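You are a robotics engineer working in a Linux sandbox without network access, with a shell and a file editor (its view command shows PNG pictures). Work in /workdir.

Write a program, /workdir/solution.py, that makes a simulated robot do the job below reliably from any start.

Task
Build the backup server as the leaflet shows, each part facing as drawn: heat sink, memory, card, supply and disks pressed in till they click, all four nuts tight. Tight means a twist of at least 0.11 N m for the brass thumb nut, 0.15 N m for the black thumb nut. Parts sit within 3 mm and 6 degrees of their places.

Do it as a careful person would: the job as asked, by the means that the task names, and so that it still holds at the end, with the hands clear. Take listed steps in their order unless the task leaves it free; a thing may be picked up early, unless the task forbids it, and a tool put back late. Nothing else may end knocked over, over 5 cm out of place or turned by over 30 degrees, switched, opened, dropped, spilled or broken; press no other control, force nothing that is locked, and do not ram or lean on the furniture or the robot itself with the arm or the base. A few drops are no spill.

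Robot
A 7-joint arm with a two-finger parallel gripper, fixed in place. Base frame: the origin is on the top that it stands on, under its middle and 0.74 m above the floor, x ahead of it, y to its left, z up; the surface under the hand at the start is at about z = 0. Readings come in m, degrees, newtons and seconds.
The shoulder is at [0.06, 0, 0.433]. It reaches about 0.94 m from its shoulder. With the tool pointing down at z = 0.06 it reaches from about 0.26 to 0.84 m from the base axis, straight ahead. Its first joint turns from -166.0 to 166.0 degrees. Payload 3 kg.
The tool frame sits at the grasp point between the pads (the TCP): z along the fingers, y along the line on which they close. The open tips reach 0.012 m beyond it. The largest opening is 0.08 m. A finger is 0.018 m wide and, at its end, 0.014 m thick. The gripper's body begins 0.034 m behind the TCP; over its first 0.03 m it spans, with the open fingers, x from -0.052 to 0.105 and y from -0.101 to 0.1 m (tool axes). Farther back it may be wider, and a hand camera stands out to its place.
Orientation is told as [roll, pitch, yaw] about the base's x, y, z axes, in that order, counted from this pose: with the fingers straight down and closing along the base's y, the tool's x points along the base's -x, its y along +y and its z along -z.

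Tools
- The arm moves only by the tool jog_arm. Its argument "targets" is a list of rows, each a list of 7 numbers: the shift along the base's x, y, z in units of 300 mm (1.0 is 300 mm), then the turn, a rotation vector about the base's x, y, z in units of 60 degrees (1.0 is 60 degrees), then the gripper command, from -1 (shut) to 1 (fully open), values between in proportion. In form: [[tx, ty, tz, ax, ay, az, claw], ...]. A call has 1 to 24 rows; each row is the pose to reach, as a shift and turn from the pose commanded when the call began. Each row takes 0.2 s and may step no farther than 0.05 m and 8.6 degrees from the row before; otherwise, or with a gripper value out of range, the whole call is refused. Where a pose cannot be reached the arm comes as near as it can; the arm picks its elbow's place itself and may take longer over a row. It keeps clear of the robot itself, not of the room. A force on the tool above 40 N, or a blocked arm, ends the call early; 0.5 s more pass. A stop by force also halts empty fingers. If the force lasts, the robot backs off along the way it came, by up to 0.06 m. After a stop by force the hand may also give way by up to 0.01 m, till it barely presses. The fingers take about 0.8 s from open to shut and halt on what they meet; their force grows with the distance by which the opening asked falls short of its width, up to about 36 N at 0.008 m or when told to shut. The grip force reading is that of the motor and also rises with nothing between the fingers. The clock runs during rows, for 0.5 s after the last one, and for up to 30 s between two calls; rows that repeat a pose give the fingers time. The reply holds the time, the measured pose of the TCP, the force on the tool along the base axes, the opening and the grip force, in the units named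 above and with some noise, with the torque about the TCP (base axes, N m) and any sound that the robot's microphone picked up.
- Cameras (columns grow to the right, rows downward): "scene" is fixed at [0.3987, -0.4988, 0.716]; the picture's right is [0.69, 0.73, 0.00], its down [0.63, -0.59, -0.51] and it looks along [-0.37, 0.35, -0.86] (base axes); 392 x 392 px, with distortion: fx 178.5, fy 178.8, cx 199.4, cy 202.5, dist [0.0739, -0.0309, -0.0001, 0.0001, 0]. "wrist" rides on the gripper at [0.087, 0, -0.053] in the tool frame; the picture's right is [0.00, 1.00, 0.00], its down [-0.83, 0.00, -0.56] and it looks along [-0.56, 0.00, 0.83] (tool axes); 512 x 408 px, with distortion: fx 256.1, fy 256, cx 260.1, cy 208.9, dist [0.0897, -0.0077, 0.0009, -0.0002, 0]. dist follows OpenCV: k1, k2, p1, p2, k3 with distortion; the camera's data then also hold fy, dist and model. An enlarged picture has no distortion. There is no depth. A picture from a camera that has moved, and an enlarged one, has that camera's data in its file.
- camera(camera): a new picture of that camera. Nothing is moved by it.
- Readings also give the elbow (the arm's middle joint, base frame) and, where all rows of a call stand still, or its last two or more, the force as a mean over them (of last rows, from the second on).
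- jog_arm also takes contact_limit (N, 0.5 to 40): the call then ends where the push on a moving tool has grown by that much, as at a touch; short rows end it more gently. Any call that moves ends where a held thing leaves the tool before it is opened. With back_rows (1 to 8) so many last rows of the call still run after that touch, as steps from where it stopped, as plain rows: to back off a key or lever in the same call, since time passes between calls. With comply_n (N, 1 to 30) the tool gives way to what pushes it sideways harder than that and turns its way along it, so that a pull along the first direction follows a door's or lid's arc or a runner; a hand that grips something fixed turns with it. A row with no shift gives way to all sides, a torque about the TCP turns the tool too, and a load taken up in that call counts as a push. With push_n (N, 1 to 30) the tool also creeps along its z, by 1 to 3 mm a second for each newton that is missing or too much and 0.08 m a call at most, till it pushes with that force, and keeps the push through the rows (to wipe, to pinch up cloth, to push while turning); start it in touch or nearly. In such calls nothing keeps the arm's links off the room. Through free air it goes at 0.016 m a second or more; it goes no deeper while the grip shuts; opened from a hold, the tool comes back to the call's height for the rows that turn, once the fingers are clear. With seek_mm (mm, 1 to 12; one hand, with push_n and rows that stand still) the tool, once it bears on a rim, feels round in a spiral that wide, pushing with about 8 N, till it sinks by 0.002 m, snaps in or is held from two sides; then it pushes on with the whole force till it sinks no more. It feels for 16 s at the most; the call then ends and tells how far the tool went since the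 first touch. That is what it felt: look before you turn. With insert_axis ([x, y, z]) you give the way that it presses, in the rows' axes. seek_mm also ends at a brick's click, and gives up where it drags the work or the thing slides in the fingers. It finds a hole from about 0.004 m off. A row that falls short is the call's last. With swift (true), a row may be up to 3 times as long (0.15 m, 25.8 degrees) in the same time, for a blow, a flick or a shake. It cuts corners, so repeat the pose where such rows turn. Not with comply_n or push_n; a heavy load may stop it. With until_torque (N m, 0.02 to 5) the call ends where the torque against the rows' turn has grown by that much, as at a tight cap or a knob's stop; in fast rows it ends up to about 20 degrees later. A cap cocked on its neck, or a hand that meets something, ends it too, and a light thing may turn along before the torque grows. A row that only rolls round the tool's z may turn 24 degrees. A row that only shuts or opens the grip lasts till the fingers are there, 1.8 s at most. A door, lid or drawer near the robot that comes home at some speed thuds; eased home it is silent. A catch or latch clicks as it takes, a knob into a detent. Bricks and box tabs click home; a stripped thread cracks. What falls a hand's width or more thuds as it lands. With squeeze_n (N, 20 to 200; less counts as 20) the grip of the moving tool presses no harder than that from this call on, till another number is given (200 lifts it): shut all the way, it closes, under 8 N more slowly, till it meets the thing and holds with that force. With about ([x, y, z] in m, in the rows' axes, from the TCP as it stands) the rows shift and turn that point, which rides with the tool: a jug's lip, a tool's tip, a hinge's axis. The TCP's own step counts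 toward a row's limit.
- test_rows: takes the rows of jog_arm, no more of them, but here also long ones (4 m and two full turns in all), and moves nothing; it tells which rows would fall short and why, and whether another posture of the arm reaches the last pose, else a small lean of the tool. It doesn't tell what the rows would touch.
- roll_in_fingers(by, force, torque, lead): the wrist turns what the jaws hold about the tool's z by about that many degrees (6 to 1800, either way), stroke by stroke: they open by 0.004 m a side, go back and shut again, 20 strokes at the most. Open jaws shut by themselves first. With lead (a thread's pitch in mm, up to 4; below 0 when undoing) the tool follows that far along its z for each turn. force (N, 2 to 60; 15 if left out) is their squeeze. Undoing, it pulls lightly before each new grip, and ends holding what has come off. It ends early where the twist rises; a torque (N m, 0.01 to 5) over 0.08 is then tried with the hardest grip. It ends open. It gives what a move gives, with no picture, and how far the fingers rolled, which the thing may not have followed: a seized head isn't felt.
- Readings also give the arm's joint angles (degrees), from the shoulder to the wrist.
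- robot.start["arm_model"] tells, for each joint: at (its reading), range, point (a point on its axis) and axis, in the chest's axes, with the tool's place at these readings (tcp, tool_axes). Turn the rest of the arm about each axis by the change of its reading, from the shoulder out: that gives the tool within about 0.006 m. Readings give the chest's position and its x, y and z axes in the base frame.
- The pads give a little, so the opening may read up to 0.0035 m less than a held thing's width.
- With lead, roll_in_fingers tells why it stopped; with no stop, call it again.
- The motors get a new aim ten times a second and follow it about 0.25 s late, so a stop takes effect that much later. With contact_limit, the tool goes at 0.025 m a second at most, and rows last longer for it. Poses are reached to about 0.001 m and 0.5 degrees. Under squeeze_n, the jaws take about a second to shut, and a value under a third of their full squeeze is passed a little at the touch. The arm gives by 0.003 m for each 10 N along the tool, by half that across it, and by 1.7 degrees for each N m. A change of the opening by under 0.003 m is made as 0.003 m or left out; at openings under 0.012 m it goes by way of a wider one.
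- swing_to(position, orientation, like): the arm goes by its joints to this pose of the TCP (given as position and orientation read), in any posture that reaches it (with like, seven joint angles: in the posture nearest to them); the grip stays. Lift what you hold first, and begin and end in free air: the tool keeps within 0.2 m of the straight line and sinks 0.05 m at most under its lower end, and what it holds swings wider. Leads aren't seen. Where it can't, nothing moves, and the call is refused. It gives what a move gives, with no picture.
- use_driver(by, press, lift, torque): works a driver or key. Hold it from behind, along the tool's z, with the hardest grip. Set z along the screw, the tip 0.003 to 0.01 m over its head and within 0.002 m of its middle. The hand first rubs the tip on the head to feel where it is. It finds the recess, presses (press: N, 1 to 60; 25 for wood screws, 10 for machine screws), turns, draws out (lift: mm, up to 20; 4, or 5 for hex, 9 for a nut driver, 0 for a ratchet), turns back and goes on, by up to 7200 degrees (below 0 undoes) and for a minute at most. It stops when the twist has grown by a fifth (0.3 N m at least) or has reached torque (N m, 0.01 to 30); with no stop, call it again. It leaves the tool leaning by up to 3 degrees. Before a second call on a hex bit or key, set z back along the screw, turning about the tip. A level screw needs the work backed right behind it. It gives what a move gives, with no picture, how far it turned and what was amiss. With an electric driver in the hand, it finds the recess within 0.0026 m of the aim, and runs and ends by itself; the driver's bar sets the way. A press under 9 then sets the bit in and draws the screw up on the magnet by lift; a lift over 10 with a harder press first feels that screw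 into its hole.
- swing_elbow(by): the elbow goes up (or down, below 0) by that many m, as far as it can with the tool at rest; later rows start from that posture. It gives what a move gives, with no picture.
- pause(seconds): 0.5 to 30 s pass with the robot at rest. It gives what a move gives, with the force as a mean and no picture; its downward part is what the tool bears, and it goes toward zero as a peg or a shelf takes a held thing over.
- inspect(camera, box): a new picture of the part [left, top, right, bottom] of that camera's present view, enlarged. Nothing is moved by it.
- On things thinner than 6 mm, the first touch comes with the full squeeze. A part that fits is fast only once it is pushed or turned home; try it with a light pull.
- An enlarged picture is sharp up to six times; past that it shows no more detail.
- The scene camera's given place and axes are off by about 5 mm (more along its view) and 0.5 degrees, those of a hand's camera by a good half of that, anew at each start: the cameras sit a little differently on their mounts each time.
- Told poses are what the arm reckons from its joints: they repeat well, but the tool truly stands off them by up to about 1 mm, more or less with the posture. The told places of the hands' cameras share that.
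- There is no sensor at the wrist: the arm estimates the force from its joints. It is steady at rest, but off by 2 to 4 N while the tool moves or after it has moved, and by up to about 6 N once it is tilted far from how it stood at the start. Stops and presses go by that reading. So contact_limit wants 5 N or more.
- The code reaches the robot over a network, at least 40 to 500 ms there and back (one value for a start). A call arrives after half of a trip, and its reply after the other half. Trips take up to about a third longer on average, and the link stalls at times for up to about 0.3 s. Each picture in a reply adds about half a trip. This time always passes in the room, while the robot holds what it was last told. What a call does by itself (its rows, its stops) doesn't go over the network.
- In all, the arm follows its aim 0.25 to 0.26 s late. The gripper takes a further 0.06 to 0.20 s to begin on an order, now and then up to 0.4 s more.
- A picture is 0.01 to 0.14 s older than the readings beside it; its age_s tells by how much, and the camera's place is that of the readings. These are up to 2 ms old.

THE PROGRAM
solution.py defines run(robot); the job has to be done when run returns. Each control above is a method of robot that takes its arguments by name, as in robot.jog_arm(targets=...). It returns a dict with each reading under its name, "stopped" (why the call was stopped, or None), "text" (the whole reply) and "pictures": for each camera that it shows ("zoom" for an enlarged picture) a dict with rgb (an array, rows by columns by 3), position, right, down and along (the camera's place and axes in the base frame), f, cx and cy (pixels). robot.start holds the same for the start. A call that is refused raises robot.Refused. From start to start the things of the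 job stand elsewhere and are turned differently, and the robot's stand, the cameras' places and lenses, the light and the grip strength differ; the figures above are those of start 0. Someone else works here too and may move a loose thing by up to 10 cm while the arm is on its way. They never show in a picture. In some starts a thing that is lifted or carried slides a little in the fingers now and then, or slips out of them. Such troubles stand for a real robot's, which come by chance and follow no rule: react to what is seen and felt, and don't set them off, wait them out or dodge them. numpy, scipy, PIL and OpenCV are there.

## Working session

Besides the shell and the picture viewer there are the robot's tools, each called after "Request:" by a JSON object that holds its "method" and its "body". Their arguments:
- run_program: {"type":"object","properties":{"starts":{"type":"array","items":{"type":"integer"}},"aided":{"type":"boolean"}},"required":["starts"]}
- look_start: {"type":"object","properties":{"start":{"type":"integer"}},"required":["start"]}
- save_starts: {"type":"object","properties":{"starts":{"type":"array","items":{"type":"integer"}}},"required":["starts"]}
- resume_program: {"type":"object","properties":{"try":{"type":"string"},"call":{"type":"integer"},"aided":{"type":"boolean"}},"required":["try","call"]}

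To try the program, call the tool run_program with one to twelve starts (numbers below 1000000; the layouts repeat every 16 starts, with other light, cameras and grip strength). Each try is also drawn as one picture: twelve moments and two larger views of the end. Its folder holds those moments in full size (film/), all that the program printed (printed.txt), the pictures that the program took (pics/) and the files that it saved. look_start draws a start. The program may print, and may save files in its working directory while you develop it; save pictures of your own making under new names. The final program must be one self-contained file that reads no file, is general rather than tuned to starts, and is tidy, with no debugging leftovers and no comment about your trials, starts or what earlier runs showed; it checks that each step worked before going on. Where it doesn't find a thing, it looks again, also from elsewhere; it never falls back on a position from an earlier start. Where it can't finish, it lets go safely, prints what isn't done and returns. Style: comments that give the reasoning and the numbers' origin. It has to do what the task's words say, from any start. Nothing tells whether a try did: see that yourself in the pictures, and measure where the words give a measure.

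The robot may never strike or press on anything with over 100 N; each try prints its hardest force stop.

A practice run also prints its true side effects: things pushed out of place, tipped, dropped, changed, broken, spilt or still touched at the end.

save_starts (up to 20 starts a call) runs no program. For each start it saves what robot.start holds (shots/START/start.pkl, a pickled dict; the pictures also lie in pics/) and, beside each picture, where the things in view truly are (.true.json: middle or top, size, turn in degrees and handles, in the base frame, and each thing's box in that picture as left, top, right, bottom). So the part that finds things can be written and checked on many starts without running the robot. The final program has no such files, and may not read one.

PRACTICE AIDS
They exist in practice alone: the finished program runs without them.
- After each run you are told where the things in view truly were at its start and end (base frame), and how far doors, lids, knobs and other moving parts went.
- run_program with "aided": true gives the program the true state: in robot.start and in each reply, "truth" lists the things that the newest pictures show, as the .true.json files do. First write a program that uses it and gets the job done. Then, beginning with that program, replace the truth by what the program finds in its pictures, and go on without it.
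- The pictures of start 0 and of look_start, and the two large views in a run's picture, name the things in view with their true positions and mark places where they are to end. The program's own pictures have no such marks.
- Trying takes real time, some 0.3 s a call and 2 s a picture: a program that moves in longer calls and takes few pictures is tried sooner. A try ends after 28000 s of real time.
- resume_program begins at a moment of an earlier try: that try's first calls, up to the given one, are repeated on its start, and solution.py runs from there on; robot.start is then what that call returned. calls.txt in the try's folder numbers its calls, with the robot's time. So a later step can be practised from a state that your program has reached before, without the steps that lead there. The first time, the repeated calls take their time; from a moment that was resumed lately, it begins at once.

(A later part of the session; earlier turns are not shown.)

```bash
cd /workdir; cat src/45_scene.py
```

```text
# ---------------------------------------------------------------------------------------------------------------------
# The scene: what lies where
# ---------------------------------------------------------------------------------------------------------------------

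MAT, STAND = 8 * MM, 16 * MM  # heights of the mats, and of the processor's stand on one
TABLE = Boxes.of([(-1000, 1000, -1000, 1000, -100, 0)])
# Before anything is known: the tallest part is 131 mm, and the leaflet stands somewhere beyond half a metre.
ANY_PART = Boxes.of([(-1000, 1000, -1000, 1000, -100, 140)])
UNKNOWN_ROOM = Boxes.join([ANY_PART] + [Boxes.of([(500, 1000, -200, 200, 0, 270)]).placed(at(0, 0, 0, a)) for a in (-70, -35, 0, 35)])
# Places to look down from, in the chassis' frame (mm): over the mats at its two ends, then farther afield.
LOOKOUTS = [(320, -90), (290, 100), (-300, 70), (-330, -130), (-430, 40), (-200, -60), (0, -20), (200, 20), (400, 130),
            (500, -180), (200, -260), (-200, -260), (-500, -180)]
SURVEY_HEIGHT = 0.36
SEEN, SURE = 0.45, 0.58  # a part at its true pose shows 0.55 to 0.95 of its edges, a false match seldom 0.5


class Thing:
    def __init__(self, kind, pose):
        self.kind, self.pose = kind, pose
        self.fitted = False  # True once it is built in
        self.level = None  # the height of what it was set down on
        self.views = []  # close pictures from several sides, kept while it lies as it fell
        self.attempts = 0  # at fetching it

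    @property
    def hull(self):
        return self.kind.hull.placed(self.pose)

    @property
    def middle(self):
        return self.pose @ self.kind.shape.middle

    @property
    def lowest(self):
        hull = self.hull
        return (hull.centres[:, 2] - (abs(hull.axes[:, 2]) * hull.halves).sum(1)).min()

    def flattened(self):
        """The same part turned about its middle till it lies level, and which of its axes is then upright."""
        up = np.argmax(abs(self.pose.R[2]))
        upward = self.pose.R[:, up] * np.sign(self.pose.R[2, up])
        turn = Rotation.align_vectors([Z], [upward])[0].as_matrix() @ self.pose.R
        return Thing(self.kind, Pose(self.middle - turn @ self.kind.shape.middle, turn)), np.arange(3) == up

    def gap_to(self, boxes):
        return self.kind.hull.gaps(self.pose.t[None], self.pose.R[None], boxes)[0]

    def overlaps(self, other):
        """Whether two parts reach into each other by more than errors of measuring explain."""
        return self.gap_to(other.hull) < (-0.002 if other.kind is self.kind else -0.005)


def grid(centre, radius, step):
    line = np.arange(-radius, radius + step, step)
    spots = np.stack(np.meshgrid(line, line), -1).reshape(-1, 2)
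    return spots[norm(spots) <= radius] + centre[:2]


class Scene:
    """Takes pictures with the wrist camera and keeps track of the things that they show."""

    def __init__(self, arm):
        self.arm = arm
        self.lens = arm.robot.start["pictures"]["wrist"]
        self.camera = arm.pose.inv @ View(self.lens, Pose()).told  # in the tool frame
        self.mount, self.white = Pose(), None
        self.chassis = self.leaflet = None
        self.things, self.fixtures, self.lost, self.sketches = [], [], [], {}
        self.mat_spots = []  # where the pictures showed the mats' colour
        self.seats = []  # the empty seats that the part which is being sought may have fallen into

    def obstacles(self, *without):
        if self.leaflet is None:
            return UNKNOWN_ROOM
        return Boxes.join([TABLE, self.leaflet.hull] + [t.hull for t in self.things + self.fixtures if t not in without])

    def screens(self):
        hand, plate = (Shape([(c, h + 0.001, False, None) for c, h in zip(boxes.centres, boxes.halves)])
                       for boxes in (fingers(self.arm.width), PLATE))
        sheet = [(LEAFLET_SHEET, self.leaflet.pose @ LEAFLET_SLOPE)] if self.leaflet else []
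        return [(hand, self.arm.pose), (plate, Pose())] + sheet + [(t.kind.shape, t.pose) for t in self.things + self.fixtures]

    def shoot(self, box):
        picture = self.arm.robot.inspect(camera="wrist", box=[int(round(b)) for b in box])["pictures"]["zoom"]
        return View(picture, self.mount, self.screens(), self.white)

    def wide(self):
        return self.shoot([0, 0, *self.lens["rgb"].shape[1::-1]])

    def quarters(self):
        half = np.array(self.lens["rgb"].shape[1::-1]) // 2
        return [self.shoot([*(corner * half), *((corner + 1) * half)]) for corner in np.array([[0, 0], [1, 0], [0, 1], [1, 1]])]

    def close_up(self, points, margin, sought=None):
        """A picture enlarged as far as it still takes in these points with a margin (m); sharp up to six times."""
        local = (self.arm.pose @ self.camera @ self.mount).inv @ points
        depth = np.maximum(local[:, 2:], 0.02)
        flat = local[:, :2] / depth
        pixels = flat * (1 + self.lens["dist"][0] * np.minimum(norm(flat), 1.3) ** 2)[:, None] * self.lens["f"]
        size = np.array(self.lens["rgb"].shape[1::-1])
        low, high = (np.clip(pick(pixels + side * margin / depth * self.lens["f"], 0) + (self.lens["cx"], self.lens["cy"]), 0, size)
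                     for pick, side in ((np.min, -1), (np.max, 1)))
        extent = size * max(((high - low) / size).max(), 1 / 6)
        corner = np.clip((low + high - extent) / 2, 0, size - extent)
        view = self.shoot([*corner, *(corner + extent)])
        # The part that is sought may have moved, so it hides nothing at its old place.
        view.screens = [(shape, pose) for shape, pose in view.screens if not sought or pose is not sought.pose]
        return view

    def go_look(self, target, distance, slant=0, unlike=None):
        """Brings the camera's axis onto a point, by the easiest yaw, and no nearer than is safe. Returns whether it
        got there. The way of looking differs by 22 degrees or more from `unlike`, if that is given."""
        clearance = Clearance(Boxes.join([self.obstacles(), ANY_PART]), self.arm.opening)
        ahead = math.degrees(math.atan2(target[1], target[0]))
        tilt = math.degrees(math.acos(self.camera.R[2, 2]))
        for turn in (0, 35, -35, 70, -70, 110, -110, 180):
            R = tool_turn(ahead + turn, tilt - slant)
            if unlike is not None and R @ self.camera.R[:, 2] @ unit(unlike) > math.cos(math.radians(22)):
                continue
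            poses = [Pose(target - R @ (self.camera @ (d * Z)), R) for d in distance + np.arange(0, 0.13, 0.02)]
            poses = list(itertools.compress(poses, clearance.are_open(*clearance.gaps(*stack(poses)))))[:1]
            if poses and clearance.joint_room(poses) > 4 and self.arm.travel(poses, clearance):
                return True
        return False

    def sketch(self, kind, rest):
        if (kind, rest) not in self.sketches:
            self.sketches[kind, rest] = Sketch(kind.shape, kind.colour_in(rest), RESTS[rest])
        return self.sketches[kind, rest]

    def tint(self, kind, pose, views):
        """The share of a part's most telling colour that the pictures show where it should be."""
        sketch = self.sketch(kind, kind.rest_at(pose))
        points = sketch.rest.inv @ sketch.groups[1][0]
        values = []
        for view in views:
            maps, stride = view.clues(2)
            pixels = view.project(pose @ points[view.in_sight(kind.shape, pose, points)])
            values += list(maps[(*(np.rint(pixels[:, ::-1]).astype(int) // stride).T, sketch.key_layer)])
        return np.sum(values, dtype=float) / 255 / (len(values) + 3)

    def measure(self, kind, guess, views, spread, pivot=None):
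        """A part's pose near a guess, and how sure that is, from 0 to 1."""
        views = [v for v in views if v.shows(v.project(guess @ kind.shape.middle), -0.5 * kind.shape.radius * v.f / 0.3)] or views
        pose, share = fit(kind.shape, guess, views, spread, pivot)
        return pose, share * min(1, 0.3 + 1.2 * self.tint(kind, pose, views))

    def candidates(self, kind, views, centre, radius, fallen):
        """Where round a point the pictures may show a part of this kind: (sureness, pose), best first."""
        found, by_edges = [], fallen and kind.period
        heights = np.arange(0, 0.07, 0.02) if fallen else [0, MAT] + [STAND] * (kind is PROCESSOR)
        if by_edges:  # a box that may lie any way is tried on the straight edges that the pictures show
            edges = edges_in_space(views)
            edges = edges[norm((edges.mean(1) - centre)[:, :2]) < radius + kind.shape.radius][:500]
            middles, turns = boxes_on(edges, kind.hull.halves[0])
            lowest = middles[:, 2] - abs(turns[:, 2]) @ kind.hull.halves[0]
            middles += turns @ (kind.shape.middle - kind.hull.centres[0])
            possible = (lowest > -0.008) & (lowest < 0.12) & (norm((middles - centre)[:, :2]) < radius)
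            nearest = np.argmax(turns[:, 2] @ np.array([turn[2] for turn in RESTS.values()]).T, 1)
            LOG("   edges", len(edges), int(possible.sum()))
        for rest in kind.rests if fallen else kind.usual_rests:
            sketch = self.sketch(kind, rest)
            period = 360 if "on" in rest.split() else kind.period
            if by_edges:
                chosen = possible & (nearest == list(RESTS).index(rest))
                seeds = sketch.from_poses(views, middles[chosen], turns[chosen])
            else:
                seeds = sketch.from_grid(views, self.free_spots(centre, radius, fallen), heights, period, fallen)
            places = sketch.refine(views, *seeds, period, 2 * kind.count + 2, fallen)
            for place, rating in zip(places, sketch.rate(places, views, 0.002, 120, fallen)):
                if rating > 0.45:
                    tip = 1.5 if rest == "upright" and not fallen else 6
                    pose, sureness = self.measure(kind, sketch.pose(place), views, (1.5, 1.5, 2.5, tip, tip, 3))
                    likely = self.likelihood(Thing(kind, pose)) if fallen else 1
                    found.append((math.sqrt(sureness * rating) * likely, pose))
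        return sorted(found, key=lambda entry: -entry[0])

    def find_chassis(self):
        """Looks ahead and to both sides till it sees the chassis; returns its pose and the pictures."""
        views = []
        for bearing in (0, -35, 35, -70, 70):
            if self.go_look(rot(2, bearing) @ [0.35, 0, 0], 0.42):
                views.append(self.wide())
                if self.chassis is None:
                    self.white = table_grey(views)
                for view in views:
                    view.white, view.screens = self.white, view.screens[:2]
                sketch = self.sketch(CHASSIS, "upright")
                seeds = sketch.from_grid(views, lambda step: grid(np.array([0.3, 0]), 0.3, step), [0], 360)
                places = sketch.refine(views, *seeds, 360, 3)
                found = [fit(CHASSIS.shape, sketch.pose(p), views[-1:], (4, 4, 3, 0.4, 0.4, 1)) for p in places]
                pose, share = max(found, key=lambda entry: entry[1], default=(None, 0))
                LOG("chassis", [round(f[1], 2) for f in found])
                if share > (0.45 if self.chassis is None else 0.35):  # later on, parts hide much of it
                    return pose, views
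        raise Trouble("the chassis is not to be seen")

    def move_build(self, change):
        for thing in self.things:
            if thing.fitted:
                thing.pose = (change @ thing.pose).squared()

    def set_up(self):
        """Finds the chassis, learns from it how the camera is mounted, and finds the leaflet behind it."""
        self.arm.set_opening(0)
        pose, views = self.find_chassis()
        # Rolling the hand on the spot shows the camera's place about the tool's axis.
        bearing = math.degrees(math.atan2(pose.t[1], pose.t[0]))
        for yaw in (-85, -10, 65, 140):
            tool = Pose(rot(2, bearing) @ [0.375, 0, 0.26], tool_turn(bearing + yaw))
            if self.arm.travel([tool], Clearance(UNKNOWN_ROOM, 0)):
                views.append(self.wide())
        self.mount, pose = calibrate(CHASSIS.shape, pose, views)
        self.chassis = Thing(CHASSIS, pose)
        self.chassis.fitted = True
        self.things = [self.chassis]
        for view in views:
            view.camera = view.told @ self.mount
            view.screens.append((CHASSIS.shape, pose))
        found = [fit(LEAFLET.shape, pose @ at(x, y, 0), views, (20, 5, 0.3, 0.1, 0.1, 3))
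                 for x in (-40, 0, 40) for y in range(135, 250, 12)]
        place, share = max(found, key=lambda entry: entry[1])
        LOG("mount", self.mount.t / MM, turn_between(np.eye(3), self.mount.R), "chassis", pose.t / MM, pose.yaw,
            "leaflet", (pose.inv @ place).t / MM, (pose.inv @ place).yaw, sorted(round(f[1], 2) for f in found)[::-4])
        # A leaflet that was not made out is taken to stand as near as it can.
        self.leaflet = Thing(LEAFLET, place if share > 0.4 else pose @ at(0, 135, 0))

    def missing(self):
        return [kind for kind in KINDS if sum(thing.kind is kind for thing in self.things) < kind.count]

    def free_spots(self, centre, radius, fallen):
        """A function that gives, for a grid step, the spots to try around a point; only a fallen part lies on others."""
        taken = Boxes.join([t.hull for t in self.things if not fallen] + [LEAFLET_GROUND.placed(self.leaflet.pose)])

        def spots(step):
            places = grid(centre, radius, step)
            offsets = np.pad(places[:, None] - taken.centres[:, :2], ((0, 0), (0, 0), (0, 1)))
            return places[(abs(np.einsum("kji,nkj->nki", taken.axes, offsets)) > taken.halves + 0.004).any(2).all(1)]
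        return spots

    def has_room(self, thing):
        is_seated = thing.pose.tilt < 12 and any(norm((seat.t - thing.pose.t)[:2]) < 0.006 for seat in self.seats)
        others = [other for other in self.things + [self.leaflet]
                  if other is not thing and not (is_seated and other.kind in (CHASSIS, BOARD))]  # their hulls have no holes
        return thing.lowest > -0.006 and not any(map(thing.overlaps, others))

    def likelihood(self, thing):
        """Whether a part can lie like this: 0 inside something else, 1 if its middle is over what it touches.
        Between these is a part that seems to hang in the air, for it may lie on something unknown."""
        if not self.has_room(thing) or thing.gap_to(self.obstacles(thing)) > 0.02:
            return 0
        points = thing.hull.lattice(0.004)
        touching = points[self.obstacles(thing).distances(points) < 0.004, :2].astype(np.float32)
        is_borne = len(touching) and cv2.pointPolygonTest(cv2.convexHull(touching), tuple(thing.middle[:2]), True) > -0.004
        return 1 if is_borne else 0.85

    def levels(self, thing):
        """The heights at which a loose part may rest: table, mat or stand, or the top of something below it."""
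        if thing.level is not None:
            return [thing.level]
        others = Boxes.join([other.hull for other in self.things + self.fixtures if other is not thing])
        offsets = np.einsum("kji,kj->ki", others.axes, (thing.middle - others.centres) * [1, 1, 0])
        tops = others.centres[:, 2] + (abs(others.axes[:, 2]) * others.halves).sum(1)
        below = (abs(offsets) < others.halves + 0.003).all(1) & (abs(tops - thing.lowest) < 0.012)
        return np.unique(np.round([0, MAT] + [STAND] * (thing.kind is PROCESSOR) + list(tops[below]), 4))

    def examine(self, thing, views):
        """Corrects a loose part's pose from close pictures; returns how sure that is."""
        kind, found, levels = thing.kind, [], self.levels(thing)
        guesses = [thing.pose] + [thing.pose @ at(0, 0, 0, 180)] * (kind.period == 360)
        if kind is BAR:  # its long edges fit anywhere along it
            guesses += [thing.pose @ at(0, side * y, 0) for y in (12, 24, 36, 48) for side in SIDES]
        for guess in guesses:
            for spread, doubt in (((4, 4, 5, 12, 12, 6), 0.14), ((2.5, 2.5, 3, 2, 2, 3), 0.1)):
                free, sureness = self.measure(kind, guess, views, spread)
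                found.append((sureness - doubt / len(views) ** 2, sureness, free))
            # One picture tells distance and slant poorly. If the part may well lie flat at a known level, it does.
            for start, level in itertools.product((guess, free), levels):
                flat, upright = Thing(kind, start).flattened()
                sight = flat.middle - views[-1].camera.t
                spread = np.r_[np.where(upright, 0.2, 2), np.where(upright, 2.5, 0.05)]
                pose, sureness = self.measure(kind, flat.pose.shifted(sight * (level - flat.lowest) / sight[2]), views, spread)
                found.append((sureness, sureness, pose))
        _, sureness, pose = max(found, key=lambda entry: entry[0])
        LOG("  examine", [view.name for view in views], kind.name, [round(float(f[1]), 2) for f in found], pose.t / MM, round(pose.yaw), round(pose.tilt, 1))
        if len(views) > 1:  # pictures from several postures agree only to about 0.5 mm
            sureness = np.mean([self.measure(kind, pose, [view], [0.5] * 6)[1] for view in views])
        if kind is FAN:  # it looks the same on each of its four rims
            pose = max((nudged(pose, Pose(kind.shape.middle), np.r_[0, 0, 0, turn * X]) for turn in (0, 90, 180, 270)),
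                       key=lambda option: round(3 * option.R[2, 2]))
        if kind.period == 0:  # a round part's spin is free: on its side its y is taken to be level, else it is kept
            on_side = abs(pose.R[2, 2]) < 0.85
            pose = pose @ at(0, 0, 0, math.degrees(math.atan2(pose.R[2, 1], pose.R[2, 0])) if on_side
                             else -(thing.pose.inv @ pose).yaw)
        if sureness > SEEN:
            thing.pose = pose
        return sureness

    def refresh(self, thing):
        """Measures a loose part anew from close by; returns whether it is still about there."""
        view = self.close_up(thing.pose @ thing.kind.shape.corners, 0.012, thing)
        if thing.views and self.examine(thing, thing.views + [view]) > SEEN:
            if self.measure(thing.kind, thing.pose, [view], [0.3] * 6)[1] > SEEN:  # the older pictures still hold
                return True
        return self.examine(thing, [view]) > SEEN

    def look_again(self, thing):
        """Looks at a loose part from farther off, in case glare or a poor angle hid it."""
        return any(self.go_look(thing.middle, 0.25, slant) and self.refresh(thing) for slant in (35, 5))

    def lose(self, thing):
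        self.things.remove(thing)
        self.lost.append(thing)

    def loose(self, kind):
        return [thing for thing in self.things if thing.kind is kind and not thing.fitted]

    def lookouts(self):
        return [self.chassis.pose @ (np.array([x, y, 0]) * MM) for x, y in LOOKOUTS]

    def scan(self, centre):
        """Looks for the missing parts from where the camera is, and checks each in an enlarged picture."""
        views = self.quarters()
        self.note_mats(views, centre)
        for kind in KINDS:
            known, tried = -1, []
            while kind in self.missing() and known < len(self.things):  # one find may bring out another behind it
                known = len(self.things)
                for promise, guess in self.candidates(kind, views, centre, 0.25, False):
                    thing = Thing(kind, guess)
                    if (promise < 0.45 or kind not in self.missing() or not self.has_room(thing) or len(tried) > 9
                            or any(norm(middle - thing.middle) < 0.004 for middle in tried)):
                        continue
                    tried.append(thing.middle)
                    view = self.close_up(thing.pose @ kind.shape.corners, 0.01)
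                    sureness = self.examine(thing, [view]) * view.cover(kind.shape, thing.pose) ** 0.5
                    LOG("  %s %s %.2f" % (view.name, thing.kind.name, sureness), (thing.middle / MM).round(), round(thing.pose.yaw), round(thing.pose.tilt), self.has_room(thing))
                    if sureness > 0.5 and sureness * promise > 0.36 and self.has_room(thing) and thing.lowest < STAND + 0.006:
                        self.things.append(thing)
                        for view in views:
                            view.screens.append((kind.shape, thing.pose))

    def note_mats(self, views, centre):
        spots = np.pad(grid(centre, 0.3, 0.003), ((0, 0), (0, 1)), constant_values=MAT)
        for view in views:
            pixels = view.project(spots)
            u, v = pixels[view.shows(pixels)].astype(int).T
            self.mat_spots.append(spots[view.shows(pixels)][view.clues(1)[0][v, u, LAYERS["mat"]] > 200])

    def add_fixtures(self):
        """Takes in the two mats, as the largest patches of their colour, and the holders of the parts on them."""
        cell, floor_plan = 0.004, np.zeros((500, 500), np.uint8)
        floor_plan[tuple((np.concatenate(self.mat_spots)[:, 1::-1] / cell + 250).astype(int).clip(0, 499).T)] = 1
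        floor_plan = cv2.morphologyEx(floor_plan, cv2.MORPH_OPEN, np.ones((4, 4), np.uint8))
        floor_plan = cv2.morphologyEx(floor_plan, cv2.MORPH_CLOSE, np.ones((3, 3), np.uint8))
        patches = cv2.findContours(floor_plan, cv2.RETR_EXTERNAL, cv2.CHAIN_APPROX_SIMPLE)[0]
        for patch in sorted(patches, key=cv2.contourArea)[-2:]:
            middle, size, yaw = map(np.array, cv2.minAreaRect(patch))
            pose = Pose([*(middle - 249.5) * cell, 0], rot(2, yaw))
            self.fixtures.append(Thing(fixture(*size * cell / MM, (0, MAT / MM)), pose))
        for thing in self.things:
            if thing.kind in HOLDERS and thing.pose.tilt < 5:
                holder = Thing(HOLDERS[thing.kind], thing.flattened()[0].pose)
                if abs(holder.lowest - MAT) < 0.003:
                    self.fixtures.append(holder)

    def survey(self):
        """Looks over the table, from more and more places, till no part is missing."""
        for target in self.lookouts():
            if self.missing() and self.go_look(target, SURVEY_HEIGHT):
                self.scan(target)
        self.add_fixtures()

    def look_from_two_sides(self, target, distance, shoot):
        """Pictures from two directions, which together tell how high things lie."""
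        views = []
        for slant in (12, 25, 35, 5):
            sight = target - views[0].camera.t if views else None
            if self.go_look(target, distance, slant, sight):
                views += shoot()
                if sight is not None:
                    break
        return views

    def check_loose(self, views):
        """Loses the parts that these pictures should show but do not, for a part that falls knocks others over."""
        for thing in [thing for thing in self.things if not thing.fitted]:
            shape, pose = thing.kind.shape, thing.pose
            if sum(view.cover(shape, pose) for view in views) > 0.7:
                sureness = self.measure(thing.kind, pose, views, (1.5, 1.5, 1, 1, 1, 2))[1]
                LOG("  check", thing.kind.name, sureness, (thing.middle / MM).round())
                if sureness < 0.35:  # from afar, a thin part in its holder shows little more than that
                    self.lose(thing)
                    for view in views:
                        view.screens = [screen for screen in view.screens if screen[1] is not pose]

    def look_closer(self, hunch):
        """The best match for a part near a pose where it may be, and how sure that is."""
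        kind, found = hunch.kind, [(0, hunch)]
        views = self.look_from_two_sides(hunch.middle, 0.22, lambda: [self.close_up(hunch.pose @ kind.shape.corners, 0.018)])
        for view in views:
            view.play_down(view.screens)
        for pose in [pose for _, pose in self.candidates(kind, views, hunch.middle, 0.018, True)[:2]] + [hunch.pose] if views else ():
            thing = Thing(kind, pose)
            thing.views = views
            sureness = self.examine(thing, views) * np.mean([view.cover(kind.shape, thing.pose) for view in views]) ** 0.2
            # A match that came to nothing before, and is still there after a shove, is probably a false one.
            is_stale = any(old.views and old.kind is kind and norm(old.middle - thing.middle) < 0.005 for old in self.lost)
            found.append((sureness * self.likelihood(thing) * (0.75 if is_stale else 1), thing))
            LOG("  closer", views[0].name, len(views), sureness, found[-1][0], (thing.middle / MM).round(), round(thing.pose.yaw), round(thing.pose.tilt))
        return max(found, key=lambda entry: entry[0])

    def search_around(self, centre, doubtful):
        """Looks for the missing parts, which may lie any way up, tilted or on top of others.
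        `doubtful` gathers the hunches that a closer look left unsure, with their best matches."""
        views = self.look_from_two_sides(centre, 0.33, self.quarters)
        self.check_loose(views)
        for view in views:
            view.play_down(view.screens)
        for kind in self.missing():
            most = len(doubtful) + 3
            for promise, guess in self.candidates(kind, views, centre, 0.2, True):
                hunch = Thing(kind, guess)
                if (promise < SEEN or len(doubtful) == most or kind not in self.missing() or not self.has_room(hunch)
                        or any(old.kind is kind and norm(old.middle - hunch.middle) < 0.012 for old, _, _ in doubtful)):
                    continue
                LOG(" hunch", views[0].name, kind.name, promise, (hunch.middle / MM).round(), round(guess.yaw), round(guess.tilt))
                sureness, thing = self.look_closer(hunch)
                if sureness < SURE:
                    doubtful.append((hunch, sureness, thing))
                    continue
                self.things.append(thing)
                for view in views:
                    view.screens.append((kind.shape, thing.pose))
                    view.play_down(view.screens[-1:])

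    def find_again(self, kind, seats):
        """Looks for a missing part round where it was last seen. If it is needed now, the search goes on all over."""
        self.arm.set_opening(0)
        self.seats, doubtful = seats, []
        near = [thing for thing in self.lost if thing.kind is kind][-1:]
        for thing, seat in itertools.product(near, seats):
            if norm((thing.pose.t - seat.t)[:2]) < 0.015:
                sureness, found = self.look_closer(Thing(kind, seat))
                self.things += [found] * bool(sureness > SURE)
        near = [thing.middle * [1, 1, 0] for thing in near]
        farther = sorted(self.lookouts(), key=lambda target: sum(norm(target - spot) for spot in near))
        for i, target in enumerate(near + farther):
            if kind in self.missing() and (i < 3 or not self.loose(kind)):
                self.search_around(target, doubtful)
            # When the likeliest places hold nothing better, a doubtful match is worth a try with the fingers.
            matches = [(sureness, thing) for _, sureness, thing in doubtful
                       if thing.kind is kind and sureness > (0.52 if i < 6 else SEEN) and self.has_room(thing)]
            if i >= 2 and matches and not self.loose(kind):
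                self.things.append(max(matches, key=lambda entry: entry[0])[1])
        self.seats = []
        if not self.loose(kind):
            raise Lost("the " + kind.name + " is not to be found")
```

```bash
cd /workdir; cat dev/p_mixed.py dev/full.py dev/debug.py dev/mk.sh dev/st.sh; ls runs/039_start18; for s in 18 19 20 21 22 23 25 26 27 28 30 31; do echo "== $s"; grep -a -E "STEP|FAILED|REVIEW" runs/039_start$s/log.txt | tail -4 | cut -c1-200; done
```

```text
# practice only: lets parts go on purpose to try the recovery
import traceback
ATTEMPTS = 9
_plan = dict(rows=None, armed=False)
_run_rows, _swing, _pick = Arm.run_rows, Arm.swing, Handler.pick
def _drop(arm, poses):
    _plan["rows"] = None; wide = min(arm.width + 0.014, 0.08)
    _run_rows(arm, poses + [poses[-1]] * 2, [0] * max(len(poses) - 3, 0) + [wide] * (min(len(poses), 3) + 2))
    LOG("DROP", _calls[0], arm.pose.t / MM)
    arm.set_opening(0); arm.has_lost_load = True
    raise Trouble("forced drop")
def _rows(self, poses, openings=None, **options):
    if _plan["armed"] and _plan["b"].held: _plan["armed"] = False; _plan["rows"] = _plan["n"]
    if _plan["rows"] is not None:
        if options or openings: _plan["rows"] = None
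        elif _plan["rows"] <= len(poses): _drop(self, poses[:max(_plan["rows"], 1)])
        else: _plan["rows"] -= len(poses)
    return _run_rows(self, poses, openings, **options)
def _swing2(self, goal):
    if _plan["rows"] is not None and _plan["r"].random() < 0.6:
        _swing(self, self.q + (goal - self.q) * _plan["r"].uniform(0.1, 0.9)); _drop(self, [self.aim])
    return _swing(self, goal)
Arm.run_rows, Arm.swing = _rows, _swing2
_find = Scene.find_again
def _find2(self, kind, seats):
    _find(self, kind, seats)
    if _plan.pop("shove", False):
        for t in self.loose(kind):
            if t.views and t.pose.tilt > 45: t.attempts = 3; LOG("FORCED SHOVE")
Scene.find_again = _find2
def run(robot):
    seed = int(robot.start["pictures"]["scene"]["rgb"].sum()); r = np.random.default_rng(seed)
    robot = Counted(robot); scene = Scene(Arm(robot)); b = Builder(scene); steps = b.steps; _plan.update(b=b, r=r)
    scene.set_up(); scene.survey(); checkpoint(scene, "s", b)
    out = []
    for i in range(20):
        if i == 4 and not steps[3].done or i > 17 and not steps[17].done or i and not steps[0].done: continue
        _plan.update(rows=None, shove=r.random() < 0.5, armed=r.random() < (0.08 if i in (0, 8) else 0.17), n=int(r.uniform(4, 14) if r.random() < 0.35 else r.uniform(14, 34)))
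        t0 = scene.arm.reply["time_s"]; LOG("STEP", i, steps[i].kind.name, _plan["armed"], _plan["n"])
        try: b.do(steps[i])
        except Exception as e:
            LOG("FAILED", i, traceback.format_exc()[-700:] if not isinstance(e, Trouble) else e)
            _plan.update(rows=None, armed=False)
            try: b.give_up()
            except Exception: LOG(traceback.format_exc()[-500:]); break
        out.append("%d%s%d" % (i, "+" if steps[i].done else "-", scene.arm.reply["time_s"] - t0)); checkpoint(scene, str(i), b)
        if sum("-" in o for o in out) > 1: break
    else: LOG("REVIEW", [s.kind.name for s in review(scene, [s for s in steps if s.done])])
    print(" ".join(out))
_print = print
def print(*a, **k):
    if k or a and str(a[0])[:1] == "0": _print(*a, **k)
STOP = 99
_run, _do, _steps = run, Builder.do, leaflet_steps()
leaflet_steps = lambda: _steps
def _do_saved(self, step):
    i = _steps.index(step)
    if step.done: return
    if i >= STOP: raise Trouble("STOP")
    if i == 0 and not STATE: checkpoint(self.scene, "s", self)
    if STATE and self.bench is None and STATE.get("bench"): self.bench = Pose(*STATE["bench"])
    _do(self, step); checkpoint(self.scene, str(i), self)
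Builder.do = _do_saved
def run(robot):
    global Scene
    robot = Counted(robot)
    if STATE:
        scene = restore(robot, STATE); survey = scene.survey
        for step, i in zip(_steps, STATE.get("steps") or []): step.thing, step.done = scene.things[i], True
        scene.set_up = lambda: None
        scene.survey = lambda *a: setattr(scene, "survey", survey)
        Scene = lambda arm: scene
    _run(robot)


import pickle, time, base64, zlib, re
np.set_printoptions(suppress=True, linewidth=220, precision=2)
_log = open("log.txt", "a")
def LOG(*a):
    print(*[("%.2f" % x if isinstance(x, float) else x) for x in a], file=_log, flush=True)
_shots = [0]; _calls = [0]
_shoot = Scene.shoot; _truth = [None]
def _fixtures(scene):
    return [(next((k.name for k in HOLDERS if HOLDERS[k] is t.kind), None) or (2000 * t.kind.hull.halves[0, :2]).tolist(), t.pose.t.tolist(), t.pose.R.tolist()) for t in scene.fixtures]
def _shoot_saved(self, box):
    view = _shoot(self, box); _shots[0] += 1
    state = dict(rgb=cv2.imencode(".png", view.rgb)[1], told=(view.told.t, view.told.R), f=view.f, centre=view.centre, mount=(self.mount.t, self.mount.R), white=self.white,
                 tool=(self.arm.pose.t, self.arm.pose.R), width=self.arm.width, things=[(t.kind.name, t.pose.t, t.pose.R) for t in self.things], fixtures=_fixtures(self), truth=_truth[0])
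    view.name = "v%03d" % _shots[0]
    pickle.dump(state, open(view.name + ".pkl", "wb"))
    return view
Scene.shoot = _shoot_saved
_trace = open("trace.txt", "a")
class Counted:
    def __init__(self, robot):
        self._robot = robot; self.start = robot.start; self.Refused = robot.Refused
    def __getattr__(self, name):
        def call(**k):
            _calls[0] += 1
            short = {a: b for a, b in k.items() if a not in ("targets", "position", "orientation", "like", "camera")}
            try:
                r = getattr(self._robot, name)(**k)
            except self._robot.Refused as e:
                _calls[0] -= 1; print("--", name, {a: np.round(b, 3).tolist() for a, b in k.items() if a != "targets"}, "REFUSED", e, file=_trace, flush=True); raise
            text = [l for l in r["text"].split("\n") if l and not re.match(r"(time_s|position|orientation|ft_force|wrist_torque|width|grasp_force|joint angles|elbow|chest)", l)]
            if name == "inspect": _truth[0] = r.get("truth"); print(_calls[0], "v%03d" % (_shots[0] + 1), file=_trace, flush=True)
            elif "position" in r: print(_calls[0], name, len(k.get("targets", [])), short, "t", r["time_s"], np.array(r["position"]) * 1000, r["orientation"], "F", r["ft_force"], "T", r["wrist_torque"], "w", r["width"], r["grasp_force"], ("q %s" % np.round(r["joint angles"]).astype(int)), "|", " / ".join(text).replace("joints allow a turn about the tool's z of", "roll"), file=_trace, flush=True)
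            else: print(_calls[0], name, " / ".join(text)[:300], file=_trace, flush=True)
            return r
        return call
_KIND = {k.name: k for k in KINDS + [CHASSIS, LEAFLET]}
def checkpoint(scene, name, builder=None):
    P = lambda p: (p.t.tolist(), p.R.tolist())
    arm = scene.arm
    state = dict(calls=_calls[0], shots=_shots[0], mount=P(scene.mount), white=list(map(float, scene.white)), camera=P(scene.camera), aim=P(arm.aim), opening=arm.opening,
                 lens={k: (np.array(v).tolist() if k != "rgb" else v.shape) for k, v in scene.lens.items() if k in ("rgb", "f", "cx", "cy", "dist")},
                 things=[(t.kind.name, P(t.pose), t.fitted) for t in scene.things], leaflet=P(scene.leaflet.pose), fixtures=_fixtures(scene),
                 bench=builder and builder.bench and P(builder.bench), steps=builder and [scene.things.index(s.thing) for s in builder.steps if s.thing])
    open("cp_%s.txt" % name, "w").write(repr(state)); LOG("== checkpoint", name, _calls[0], "cpu", time.process_time(), "t", arm.reply["time_s"], "MB", __import__("resource").getrusage(0).ru_maxrss // 1024)
def restore(robot, state):
    _calls[0], _shots[0] = state["calls"], state["shots"]
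    if "position" not in robot.start: robot.start = robot.pause(seconds=0.5)
    arm = Arm(robot); arm.opening = state["opening"]; arm.aim = Pose(*state["aim"])
    scene = Scene.__new__(Scene); scene.arm = arm; scene.lens = dict(state["lens"]); scene.lens["rgb"] = np.zeros(state["lens"]["rgb"], np.uint8)
    scene.camera, scene.mount, scene.white = Pose(*state["camera"]), Pose(*state["mount"]), np.array(state["white"])
    scene.things, scene.sketches, scene.lost, scene.seats = [], {}, [], []
    scene.fixtures = [Thing(HOLDERS[_KIND[k]] if isinstance(k, str) else fixture(*k, (0, 8)), Pose(t, R)) for k, t, R in state.get('fixtures', [])]
    for name, pose, fitted in state["things"]:
        scene.things.append(Thing(_KIND[name], Pose(*pose))); scene.things[-1].fitted = fitted
    scene.chassis = scene.things[0]; scene.leaflet = Thing(LEAFLET, Pose(*state["leaflet"]))
    return scene
#!/bin/bash
# usage: mk.sh program.py [run folder] [checkpoint] ; builds a development solution.py
cd /workdir; cat src/*.py dev/debug.py > solution.py
if [ -n "$2" ]; then echo "STATE = $(cat runs/$2/cp_$3.txt)" >> solution.py; grep -o "'calls': [0-9]*" runs/$2/cp_$3.txt; else echo "STATE = None" >> solution.py; fi
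cat $1 >> solution.py; (cd /tmp; python3 /workdir/solution.py) && echo built
#!/bin/bash
# usage: st.sh run step [width] : the log of one step
cd /workdir; awk -v s="$2" '$1=="STEP"{p=($2==s)} p' runs/$1/log.txt | grep -vE "^swing|^    " | sed -E 's/(examine \[[^]]*\]) ([a-z ]+) \[[^]]*\]/\1 \2/; s/ +/ /g' | cut -c1-${3:-120}
calls.txt
cp_0.txt
cp_1.txt
cp_10.txt
cp_11.txt
cp_12.txt
cp_13.txt
cp_14.txt
cp_15.txt
cp_16.txt
cp_17.txt
cp_18.txt
cp_19.txt
cp_2.txt
cp_3.txt
cp_4.txt
cp_5.txt
cp_6.txt
cp_7.txt
cp_8.txt
cp_9.txt
cp_s.txt
film
film.png
log.txt
pics
printed.txt
solution.py
trace.txt
v001.pkl
v002.pkl
v003.pkl
v004.pkl
v005.pkl
v006.pkl
v007.pkl
v008.pkl
v009.pkl
v010.pkl
v011.pkl
v012.pkl
v013.pkl
v014.pkl
v015.pkl
v016.pkl
v017.pkl
v018.pkl
v019.pkl
v020.pkl
v021.pkl
v022.pkl
v023.pkl
v024.pkl
v025.pkl
v026.pkl
v027.pkl
v028.pkl
v029.pkl
v030.pkl
v031.pkl
v032.pkl
v033.pkl
v034.pkl
v035.pkl
v036.pkl
v037.pkl
v038.pkl
v039.pkl
v040.pkl
v041.pkl
v042.pkl
v043.pkl
v044.pkl
v045.pkl
v046.pkl
v047.pkl
v048.pkl
v049.pkl
v050.pkl
v051.pkl
v052.pkl
v053.pkl
v054.pkl
v055.pkl
v056.pkl
v057.pkl
v058.pkl
v059.pkl
v060.pkl
v061.pkl
v062.pkl
v063.pkl
v064.pkl
v065.pkl
v066.pkl
v067.pkl
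v068.pkl
v069.pkl
v070.pkl
v071.pkl
v072.pkl
v073.pkl
v074.pkl
v075.pkl
v076.pkl
v077.pkl
v078.pkl
v079.pkl
v080.pkl
v081.pkl
v082.pkl
v083.pkl
v084.pkl
v085.pkl
v086.pkl
v087.pkl
v088.pkl
v089.pkl
v090.pkl
v091.pkl
v092.pkl
v093.pkl
v094.pkl
v095.pkl
v096.pkl
v097.pkl
v098.pkl
v099.pkl
v100.pkl
v101.pkl
v102.pkl
v103.pkl
v104.pkl
v105.pkl
v106.pkl
v107.pkl
v108.pkl
v109.pkl
v110.pkl
v111.pkl
v112.pkl
v113.pkl
v114.pkl
v115.pkl
v116.pkl
v117.pkl
v118.pkl
v119.pkl
v120.pkl
v121.pkl
v122.pkl
v123.pkl
v124.pkl
v125.pkl
v126.pkl
v127.pkl
v128.pkl
v129.pkl
v130.pkl
v131.pkl
v132.pkl
v133.pkl
v134.pkl
v135.pkl
v136.pkl
v137.pkl
v138.pkl
v139.pkl
v140.pkl
v141.pkl
v142.pkl
v143.pkl
v144.pkl
v145.pkl
v146.pkl
v147.pkl
v148.pkl
v149.pkl
v150.pkl
v151.pkl
v152.pkl
v153.pkl
v154.pkl
v155.pkl
v156.pkl
v157.pkl
v158.pkl
v159.pkl
v160.pkl
v161.pkl
v162.pkl
v163.pkl
v164.pkl
v165.pkl
v166.pkl
v167.pkl
v168.pkl
v169.pkl
v170.pkl
v171.pkl
v172.pkl
v173.pkl
v174.pkl
v175.pkl
v176.pkl
v177.pkl
v178.pkl
v179.pkl
v180.pkl
v181.pkl
v182.pkl
v183.pkl
v184.pkl
v185.pkl
v186.pkl
v187.pkl
v188.pkl
v189.pkl
v190.pkl
v191.pkl
v192.pkl
v193.pkl
v194.pkl
v195.pkl
v196.pkl
v197.pkl
v198.pkl
v199.pkl
v200.pkl
v201.pkl
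v202.pkl
v203.pkl
v204.pkl
v205.pkl
v206.pkl
v207.pkl
v208.pkl
v209.pkl
v210.pkl
v211.pkl
v212.pkl
v213.pkl
v214.pkl
v215.pkl
v216.pkl
v217.pkl
v218.pkl
v219.pkl
v220.pkl
v221.pkl
v222.pkl
v223.pkl
v224.pkl
v225.pkl
v226.pkl
v227.pkl
v228.pkl
v229.pkl
v230.pkl
v231.pkl
v232.pkl
v233.pkl
v234.pkl
v235.pkl
v236.pkl
v237.pkl
v238.pkl
v239.pkl
v240.pkl
v241.pkl
v242.pkl
v243.pkl
v244.pkl
v245.pkl
v246.pkl
v247.pkl
v248.pkl
v249.pkl
v250.pkl
v251.pkl
v252.pkl
v253.pkl
v254.pkl
v255.pkl
v256.pkl
v257.pkl
v258.pkl
v259.pkl
v260.pkl
v261.pkl
v262.pkl
v263.pkl
v264.pkl
v265.pkl
v266.pkl
v267.pkl
v268.pkl
v269.pkl
v270.pkl
v271.pkl
v272.pkl
v273.pkl
v274.pkl
v275.pkl
v276.pkl
v277.pkl
v278.pkl
v279.pkl
v280.pkl
v281.pkl
v282.pkl
v283.pkl
v284.pkl
v285.pkl
v286.pkl
v287.pkl
v288.pkl
v289.pkl
v290.pkl
v291.pkl
v292.pkl
v293.pkl
v294.pkl
v295.pkl
v296.pkl
v297.pkl
v298.pkl
v299.pkl
v300.pkl
v301.pkl
v302.pkl
v303.pkl
v304.pkl
v305.pkl
v306.pkl
v307.pkl
v308.pkl
v309.pkl
v310.pkl
v311.pkl
v312.pkl
v313.pkl
v314.pkl
v315.pkl
v316.pkl
v317.pkl
v318.pkl
v319.pkl
v320.pkl
v321.pkl
v322.pkl
v323.pkl
v324.pkl
v325.pkl
v326.pkl
v327.pkl
v328.pkl
v329.pkl
v330.pkl
v331.pkl
v332.pkl
v333.pkl
v334.pkl
v335.pkl
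v336.pkl
v337.pkl
v338.pkl
v339.pkl
v340.pkl
v341.pkl
v342.pkl
v343.pkl
v344.pkl
v345.pkl
v346.pkl
v347.pkl
== 18
STEP 17 clamp bar False 14
STEP 18 black thumb nut True 13
STEP 19 black thumb nut False 12
FAILED 19 gave up on the black thumb nut
== 19
STEP 17 clamp bar False 5
STEP 18 black thumb nut True 9
STEP 19 black thumb nut False 17
REVIEW ['orange disk']
== 20
STEP 17 clamp bar False 26
STEP 18 black thumb nut False 28
STEP 19 black thumb nut False 16
REVIEW []
== 21
STEP 17 clamp bar False 28
STEP 18 black thumb nut False 9
STEP 19 black thumb nut False 13
REVIEW []
== 22
STEP 17 clamp bar False 27
STEP 18 black thumb nut False 31
STEP 19 black thumb nut False 26
REVIEW []
== 23
STEP 17 clamp bar False 25
STEP 18 black thumb nut False 22
STEP 19 black thumb nut False 32
REVIEW []
== 25
STEP 17 clamp bar False 6
STEP 18 black thumb nut False 32
STEP 19 black thumb nut False 7
REVIEW []
== 26
STEP 17 clamp bar False 30
STEP 18 black thumb nut False 20
STEP 19 black thumb nut False 14
REVIEW []
== 27
STEP 14 blue disk False 10
STEP 15 orange disk False 28
STEP 16 blue disk True 22
FAILED 16 the blue disk is not to be found
== 28
STEP 17 clamp bar False 5
STEP 18 black thumb nut False 20
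STEP 19 black thumb nut True 10
REVIEW []
== 30
STEP 17 clamp bar False 18
STEP 18 black thumb nut True 6
STEP 19 black thumb nut False 19
REVIEW []
== 31
STEP 17 clamp bar False 5
STEP 18 black thumb nut False 13
STEP 19 black thumb nut False 5
REVIEW []
```

```bash
cd /workdir; for s in 18 19 20 21 22 23 25 26 27 28 30 31; do echo "== $s"; grep -a -E "^(STEP.*True|FAILED|TROUBLE|DROP|FORCED|shove|  shoved)" runs/039_start$s/log.txt | sed -E 's/ +/ /g; s/TROUBLE/T/' | cut -c1-110 | awk '{printf "%s; ", $0} END {print ""}'; done
```

```text
== 18
T 242 the fingers did not close on the brass thumb nut; T 284 the brass thumb nut is no longer where it was; FAILED 2 the brass thumb nut is not to be found; T 801 the part slipped out of the fingers; T 837 the card slipped out; T 954 the card is no longer where it was; STEP 9 fan True 18; DROP 1108 [ 254.2 -192.7 167.2]; T 1109 forced drop; T 1239 the part slipped out of the fingers; STEP 11 blue disk True 32; DROP 1363 [ 455.4 -339.1 292.3]; T 1364 forced drop; STEP 18 black thumb nut True 13; DROP 1758 [ 314.5 -164.8 200.8]; T 1759 forced drop; FORCED SHOVE; T 1924 no grip suits the black thumb nut; T 1924 no grip suits the black thumb nut; T 1924 no grip suits the black thumb nut; T 1924 no grip suits the black thumb nut; T 1924 no grip suits the black thumb nut; T 1924 no grip suits the black thumb nut; T 1924 no grip suits the black thumb nut; T 1924 no grip suits the black thumb nut; T 1924 no grip suits the black thumb nut; FAILED 19 gave up on the black thumb nut; 
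== 19
STEP 4 heat sink True 30; DROP 420 [247.5 24.3 111.5]; T 421 forced drop; STEP 12 orange disk True 14; DROP 796 [ 278. -389.1 214.5]; T 797 forced drop; T 984 the blue disk does not sit right; STEP 18 black thumb nut True 9; DROP 1159 [ 74.8 -368.7 92.6]; T 1160 forced drop; 
== 20
STEP 3 processor True 5; DROP 465 [158.9 414.8 54.4]; T 466 forced drop; T 558 the processor has slid in the fingers; STEP 13 blue disk True 30; DROP 1010 [ 391.7 -327.3 176.2]; T 1011 forced drop; T 1360 the black thumb nut is not down on its seat yet; 
== 21
T 334 the fingers did not close on the brass thumb nut; T 376 the brass thumb nut is no longer where it was; FAILED 2 the brass thumb nut is not to be found; STEP 4 heat sink True 4; DROP 781 [209.1 294.4 59.8]; T 782 forced drop; 
== 22
T 99 the part slipped out of the fingers; STEP 2 brass thumb nut True 26; DROP 304 [364.6 438.6 93.2]; T 305 forced drop; FORCED SHOVE; shove brass thumb nut [332.68 427.99 21.57] [62.02 22.57 0. ] False 0 0;  shoved [395.1 451. 21.6] [-0.1 0.2 -0.1] None; T 351 the brass thumb nut had to be moved to get a grip on it; 
== 23
T 529 the part slipped out of the fingers; STEP 5 memory module True 7; T 614 the fingers met something beside the memory module; T 636 the fingers met something beside the memory module; DROP 648 [311.1 245.1 76.7]; T 649 forced drop; T 737 the fingers met something beside the memory module; T 763 the fingers met something beside the memory module; T 775 the fingers met something beside the memory module; T 785 the fingers met something beside the memory module; T 799 the fingers met something beside the memory module; T 810 the fingers met something beside the memory module; T 821 the fingers met something beside the memory module; T 831 the fingers met something beside the memory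 module; T 842 the fingers met something beside the memory module; FAILED 6 gave up on the memory module; T 929 the part slipped out of the fingers; T 1020 the part slipped out of the fingers; FORCED SHOVE; shove fan [188.65 627.8 13.79] [-33. -57.16 0. ] False 0 0;  shoved [155.4 570.1 13.7] [ 1.2 0.9 -1.5] None; T 1333 the fan had to be moved to get a grip on it; STEP 11 blue disk True 31; DROP 1469 [294.3 -92.6 223.5]; T 1470 forced drop; FORCED SHOVE; STEP 12 orange disk True 27; T 1649 the orange disk has slid in the fingers; T 1734 the arm stopped on its way: stopped in row 3: the force on the tool passed its limit at 45 N (the readi; T 1747 the arm stopped on its way: stopped in row 2: the force on the tool passed its limit at 46 N (the readi; STEP 15 orange disk True 4; DROP 1884 [ 340.9 -329.6 121.1]; T 1885 forced drop; shove blue disk [333.64 -22.35 68.9 ] [-21. 0. 0.] False 25 90;  shoved [313.4 -22.5 64.5] [ 0.7 -0.2 0.1] None; T 1967 the blue disk had to be moved to get a grip on it; shove blue disk [237.24 7.17 88.01] [30. 51.96 0. ] True 25 60;  shoved [264.9 54.3 78.6] [ 1.2 -1.1 5.1] None; T 2026 the blue disk had to be moved to get a grip on it; T 2274 the clamp bar is no longer where it was; T 2309 the fingers did not close on the clamp bar; T 2324 the fingers did not close on the clamp bar; T 2531 found no clear way to [ 0.201 -0.069 0.194]; T 2594 the black thumb nut is not down on its seat yet; T 2709 the black thumb nut is no longer where it was; 
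== 25
T 222 found no clear way to [0.182 0.077 0.067]; T 286 found no clear way to [0.182 0.077 0.067]; T 639 found no clear way to [0.182 0.078 0.068]; T 1532 the heat sink has slid in the fingers; T 1715 the part slipped out of the fingers; T 1719 the arm stopped on its way: stopped in row 3: the arm was blocked (arm near the robot's body); the comm; T 1722 the arm stopped on its way: stopped in row 1: the arm was blocked (arm near the robot's body); the comm; T 2033 the part slipped out of the fingers; T 2381 the part slipped out of the fingers; T 2592 the arm stopped on its way: out of reach; T 2655 the blue disk has slid in the fingers; T 2846 found no clear way to [ 0.341 -0.379 0.152]; T 2929 found no clear way to [ 0.341 -0.379 0.154]; T 3012 found no clear way to [ 0.333 -0.397 0.171]; T 3095 found no clear way to [ 0.356 -0.397 0.17 ]; T 3178 found no clear way to [ 0.333 -0.397 0.171]; T 3261 found no clear way to [ 0.356 -0.397 0.17 ]; T 3344 found no clear way to [ 0.377 -0.397 0.159]; STEP 16 blue disk True 20; DROP 3470 [411.8 97.2 273.6]; T 3471 forced drop; T 3658 the arm stopped on its way: the arm was blocked (forearm on the robot's body); the commanded pose is no; FAILED 16 the blue disk is not to be found; 
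== 26
STEP 13 blue disk True 27; DROP 901 [ 440.6 -144. 266.5]; T 902 forced drop; FORCED SHOVE; T 1018 no grip suits the blue disk; T 1018 no grip suits the blue disk; T 1018 no grip suits the blue disk; T 1018 no grip suits the blue disk; T 1018 no grip suits the blue disk; T 1018 no grip suits the blue disk; T 1018 no grip suits the blue disk; T 1018 no grip suits the blue disk; T 1018 no grip suits the blue disk; FAILED 16 gave up on the blue disk; 
== 27
STEP 1 brass thumb nut True 12; DROP 144 [204.4 238.5 106.3]; T 145 forced drop; STEP 4 heat sink True 14; DROP 506 [243.5 269.2 111.8]; T 507 forced drop; FAILED 4 the heat sink is not to be found; STEP 6 memory module True 32; STEP 16 blue disk True 22; DROP 3262 [ 399.7 -175.8 274.8]; T 3263 forced drop; FAILED 16 the blue disk is not to be found; 
== 28
STEP 1 brass thumb nut True 8; DROP 143 [203.8 280.5 89.7]; T 144 forced drop; T 391 the part slipped out of the fingers; STEP 9 fan True 24; DROP 676 [ 243. -481.5 173.3]; T 677 forced drop; STEP 19 black thumb nut True 10; DROP 1205 [ 250.9 -326.8 105. ]; T 1206 forced drop; 
== 30
STEP 4 heat sink True 4; DROP 614 [ 17.9 344.9 52.3]; T 615 forced drop; STEP 6 memory module True 25; STEP 8 power supply True 27; DROP 807 [355.2 -14.1 228.4]; T 808 forced drop; STEP 10 fan True 18; DROP 939 [311. -79.4 201.6]; T 940 forced drop; FORCED SHOVE; shove fan [ 249.67 -151.08 31.25] [21. 0. 0.] False 0 90;  shoved [ 270.4 -150.7 31.5] [-3.3 1.3 3.9] None; T 1004 the fan had to be moved to get a grip on it; T 1056 no grip suits the fan; T 1056 no grip suits the fan; T 1056 no grip suits the fan; T 1056 no grip suits the fan; T 1056 no grip suits the fan; T 1056 no grip suits the fan; T 1056 no grip suits the fan; FAILED 10 gave up on the fan; STEP 18 black thumb nut True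 6; DROP 1384 [ 46.1 -344.5 46.7]; T 1385 forced drop; T 1581 the black thumb nut is no longer where it was; 
== 31
STEP 6 memory module True 7; DROP 522 [410.6 293.9 77. ]; T 523 forced drop; 
```

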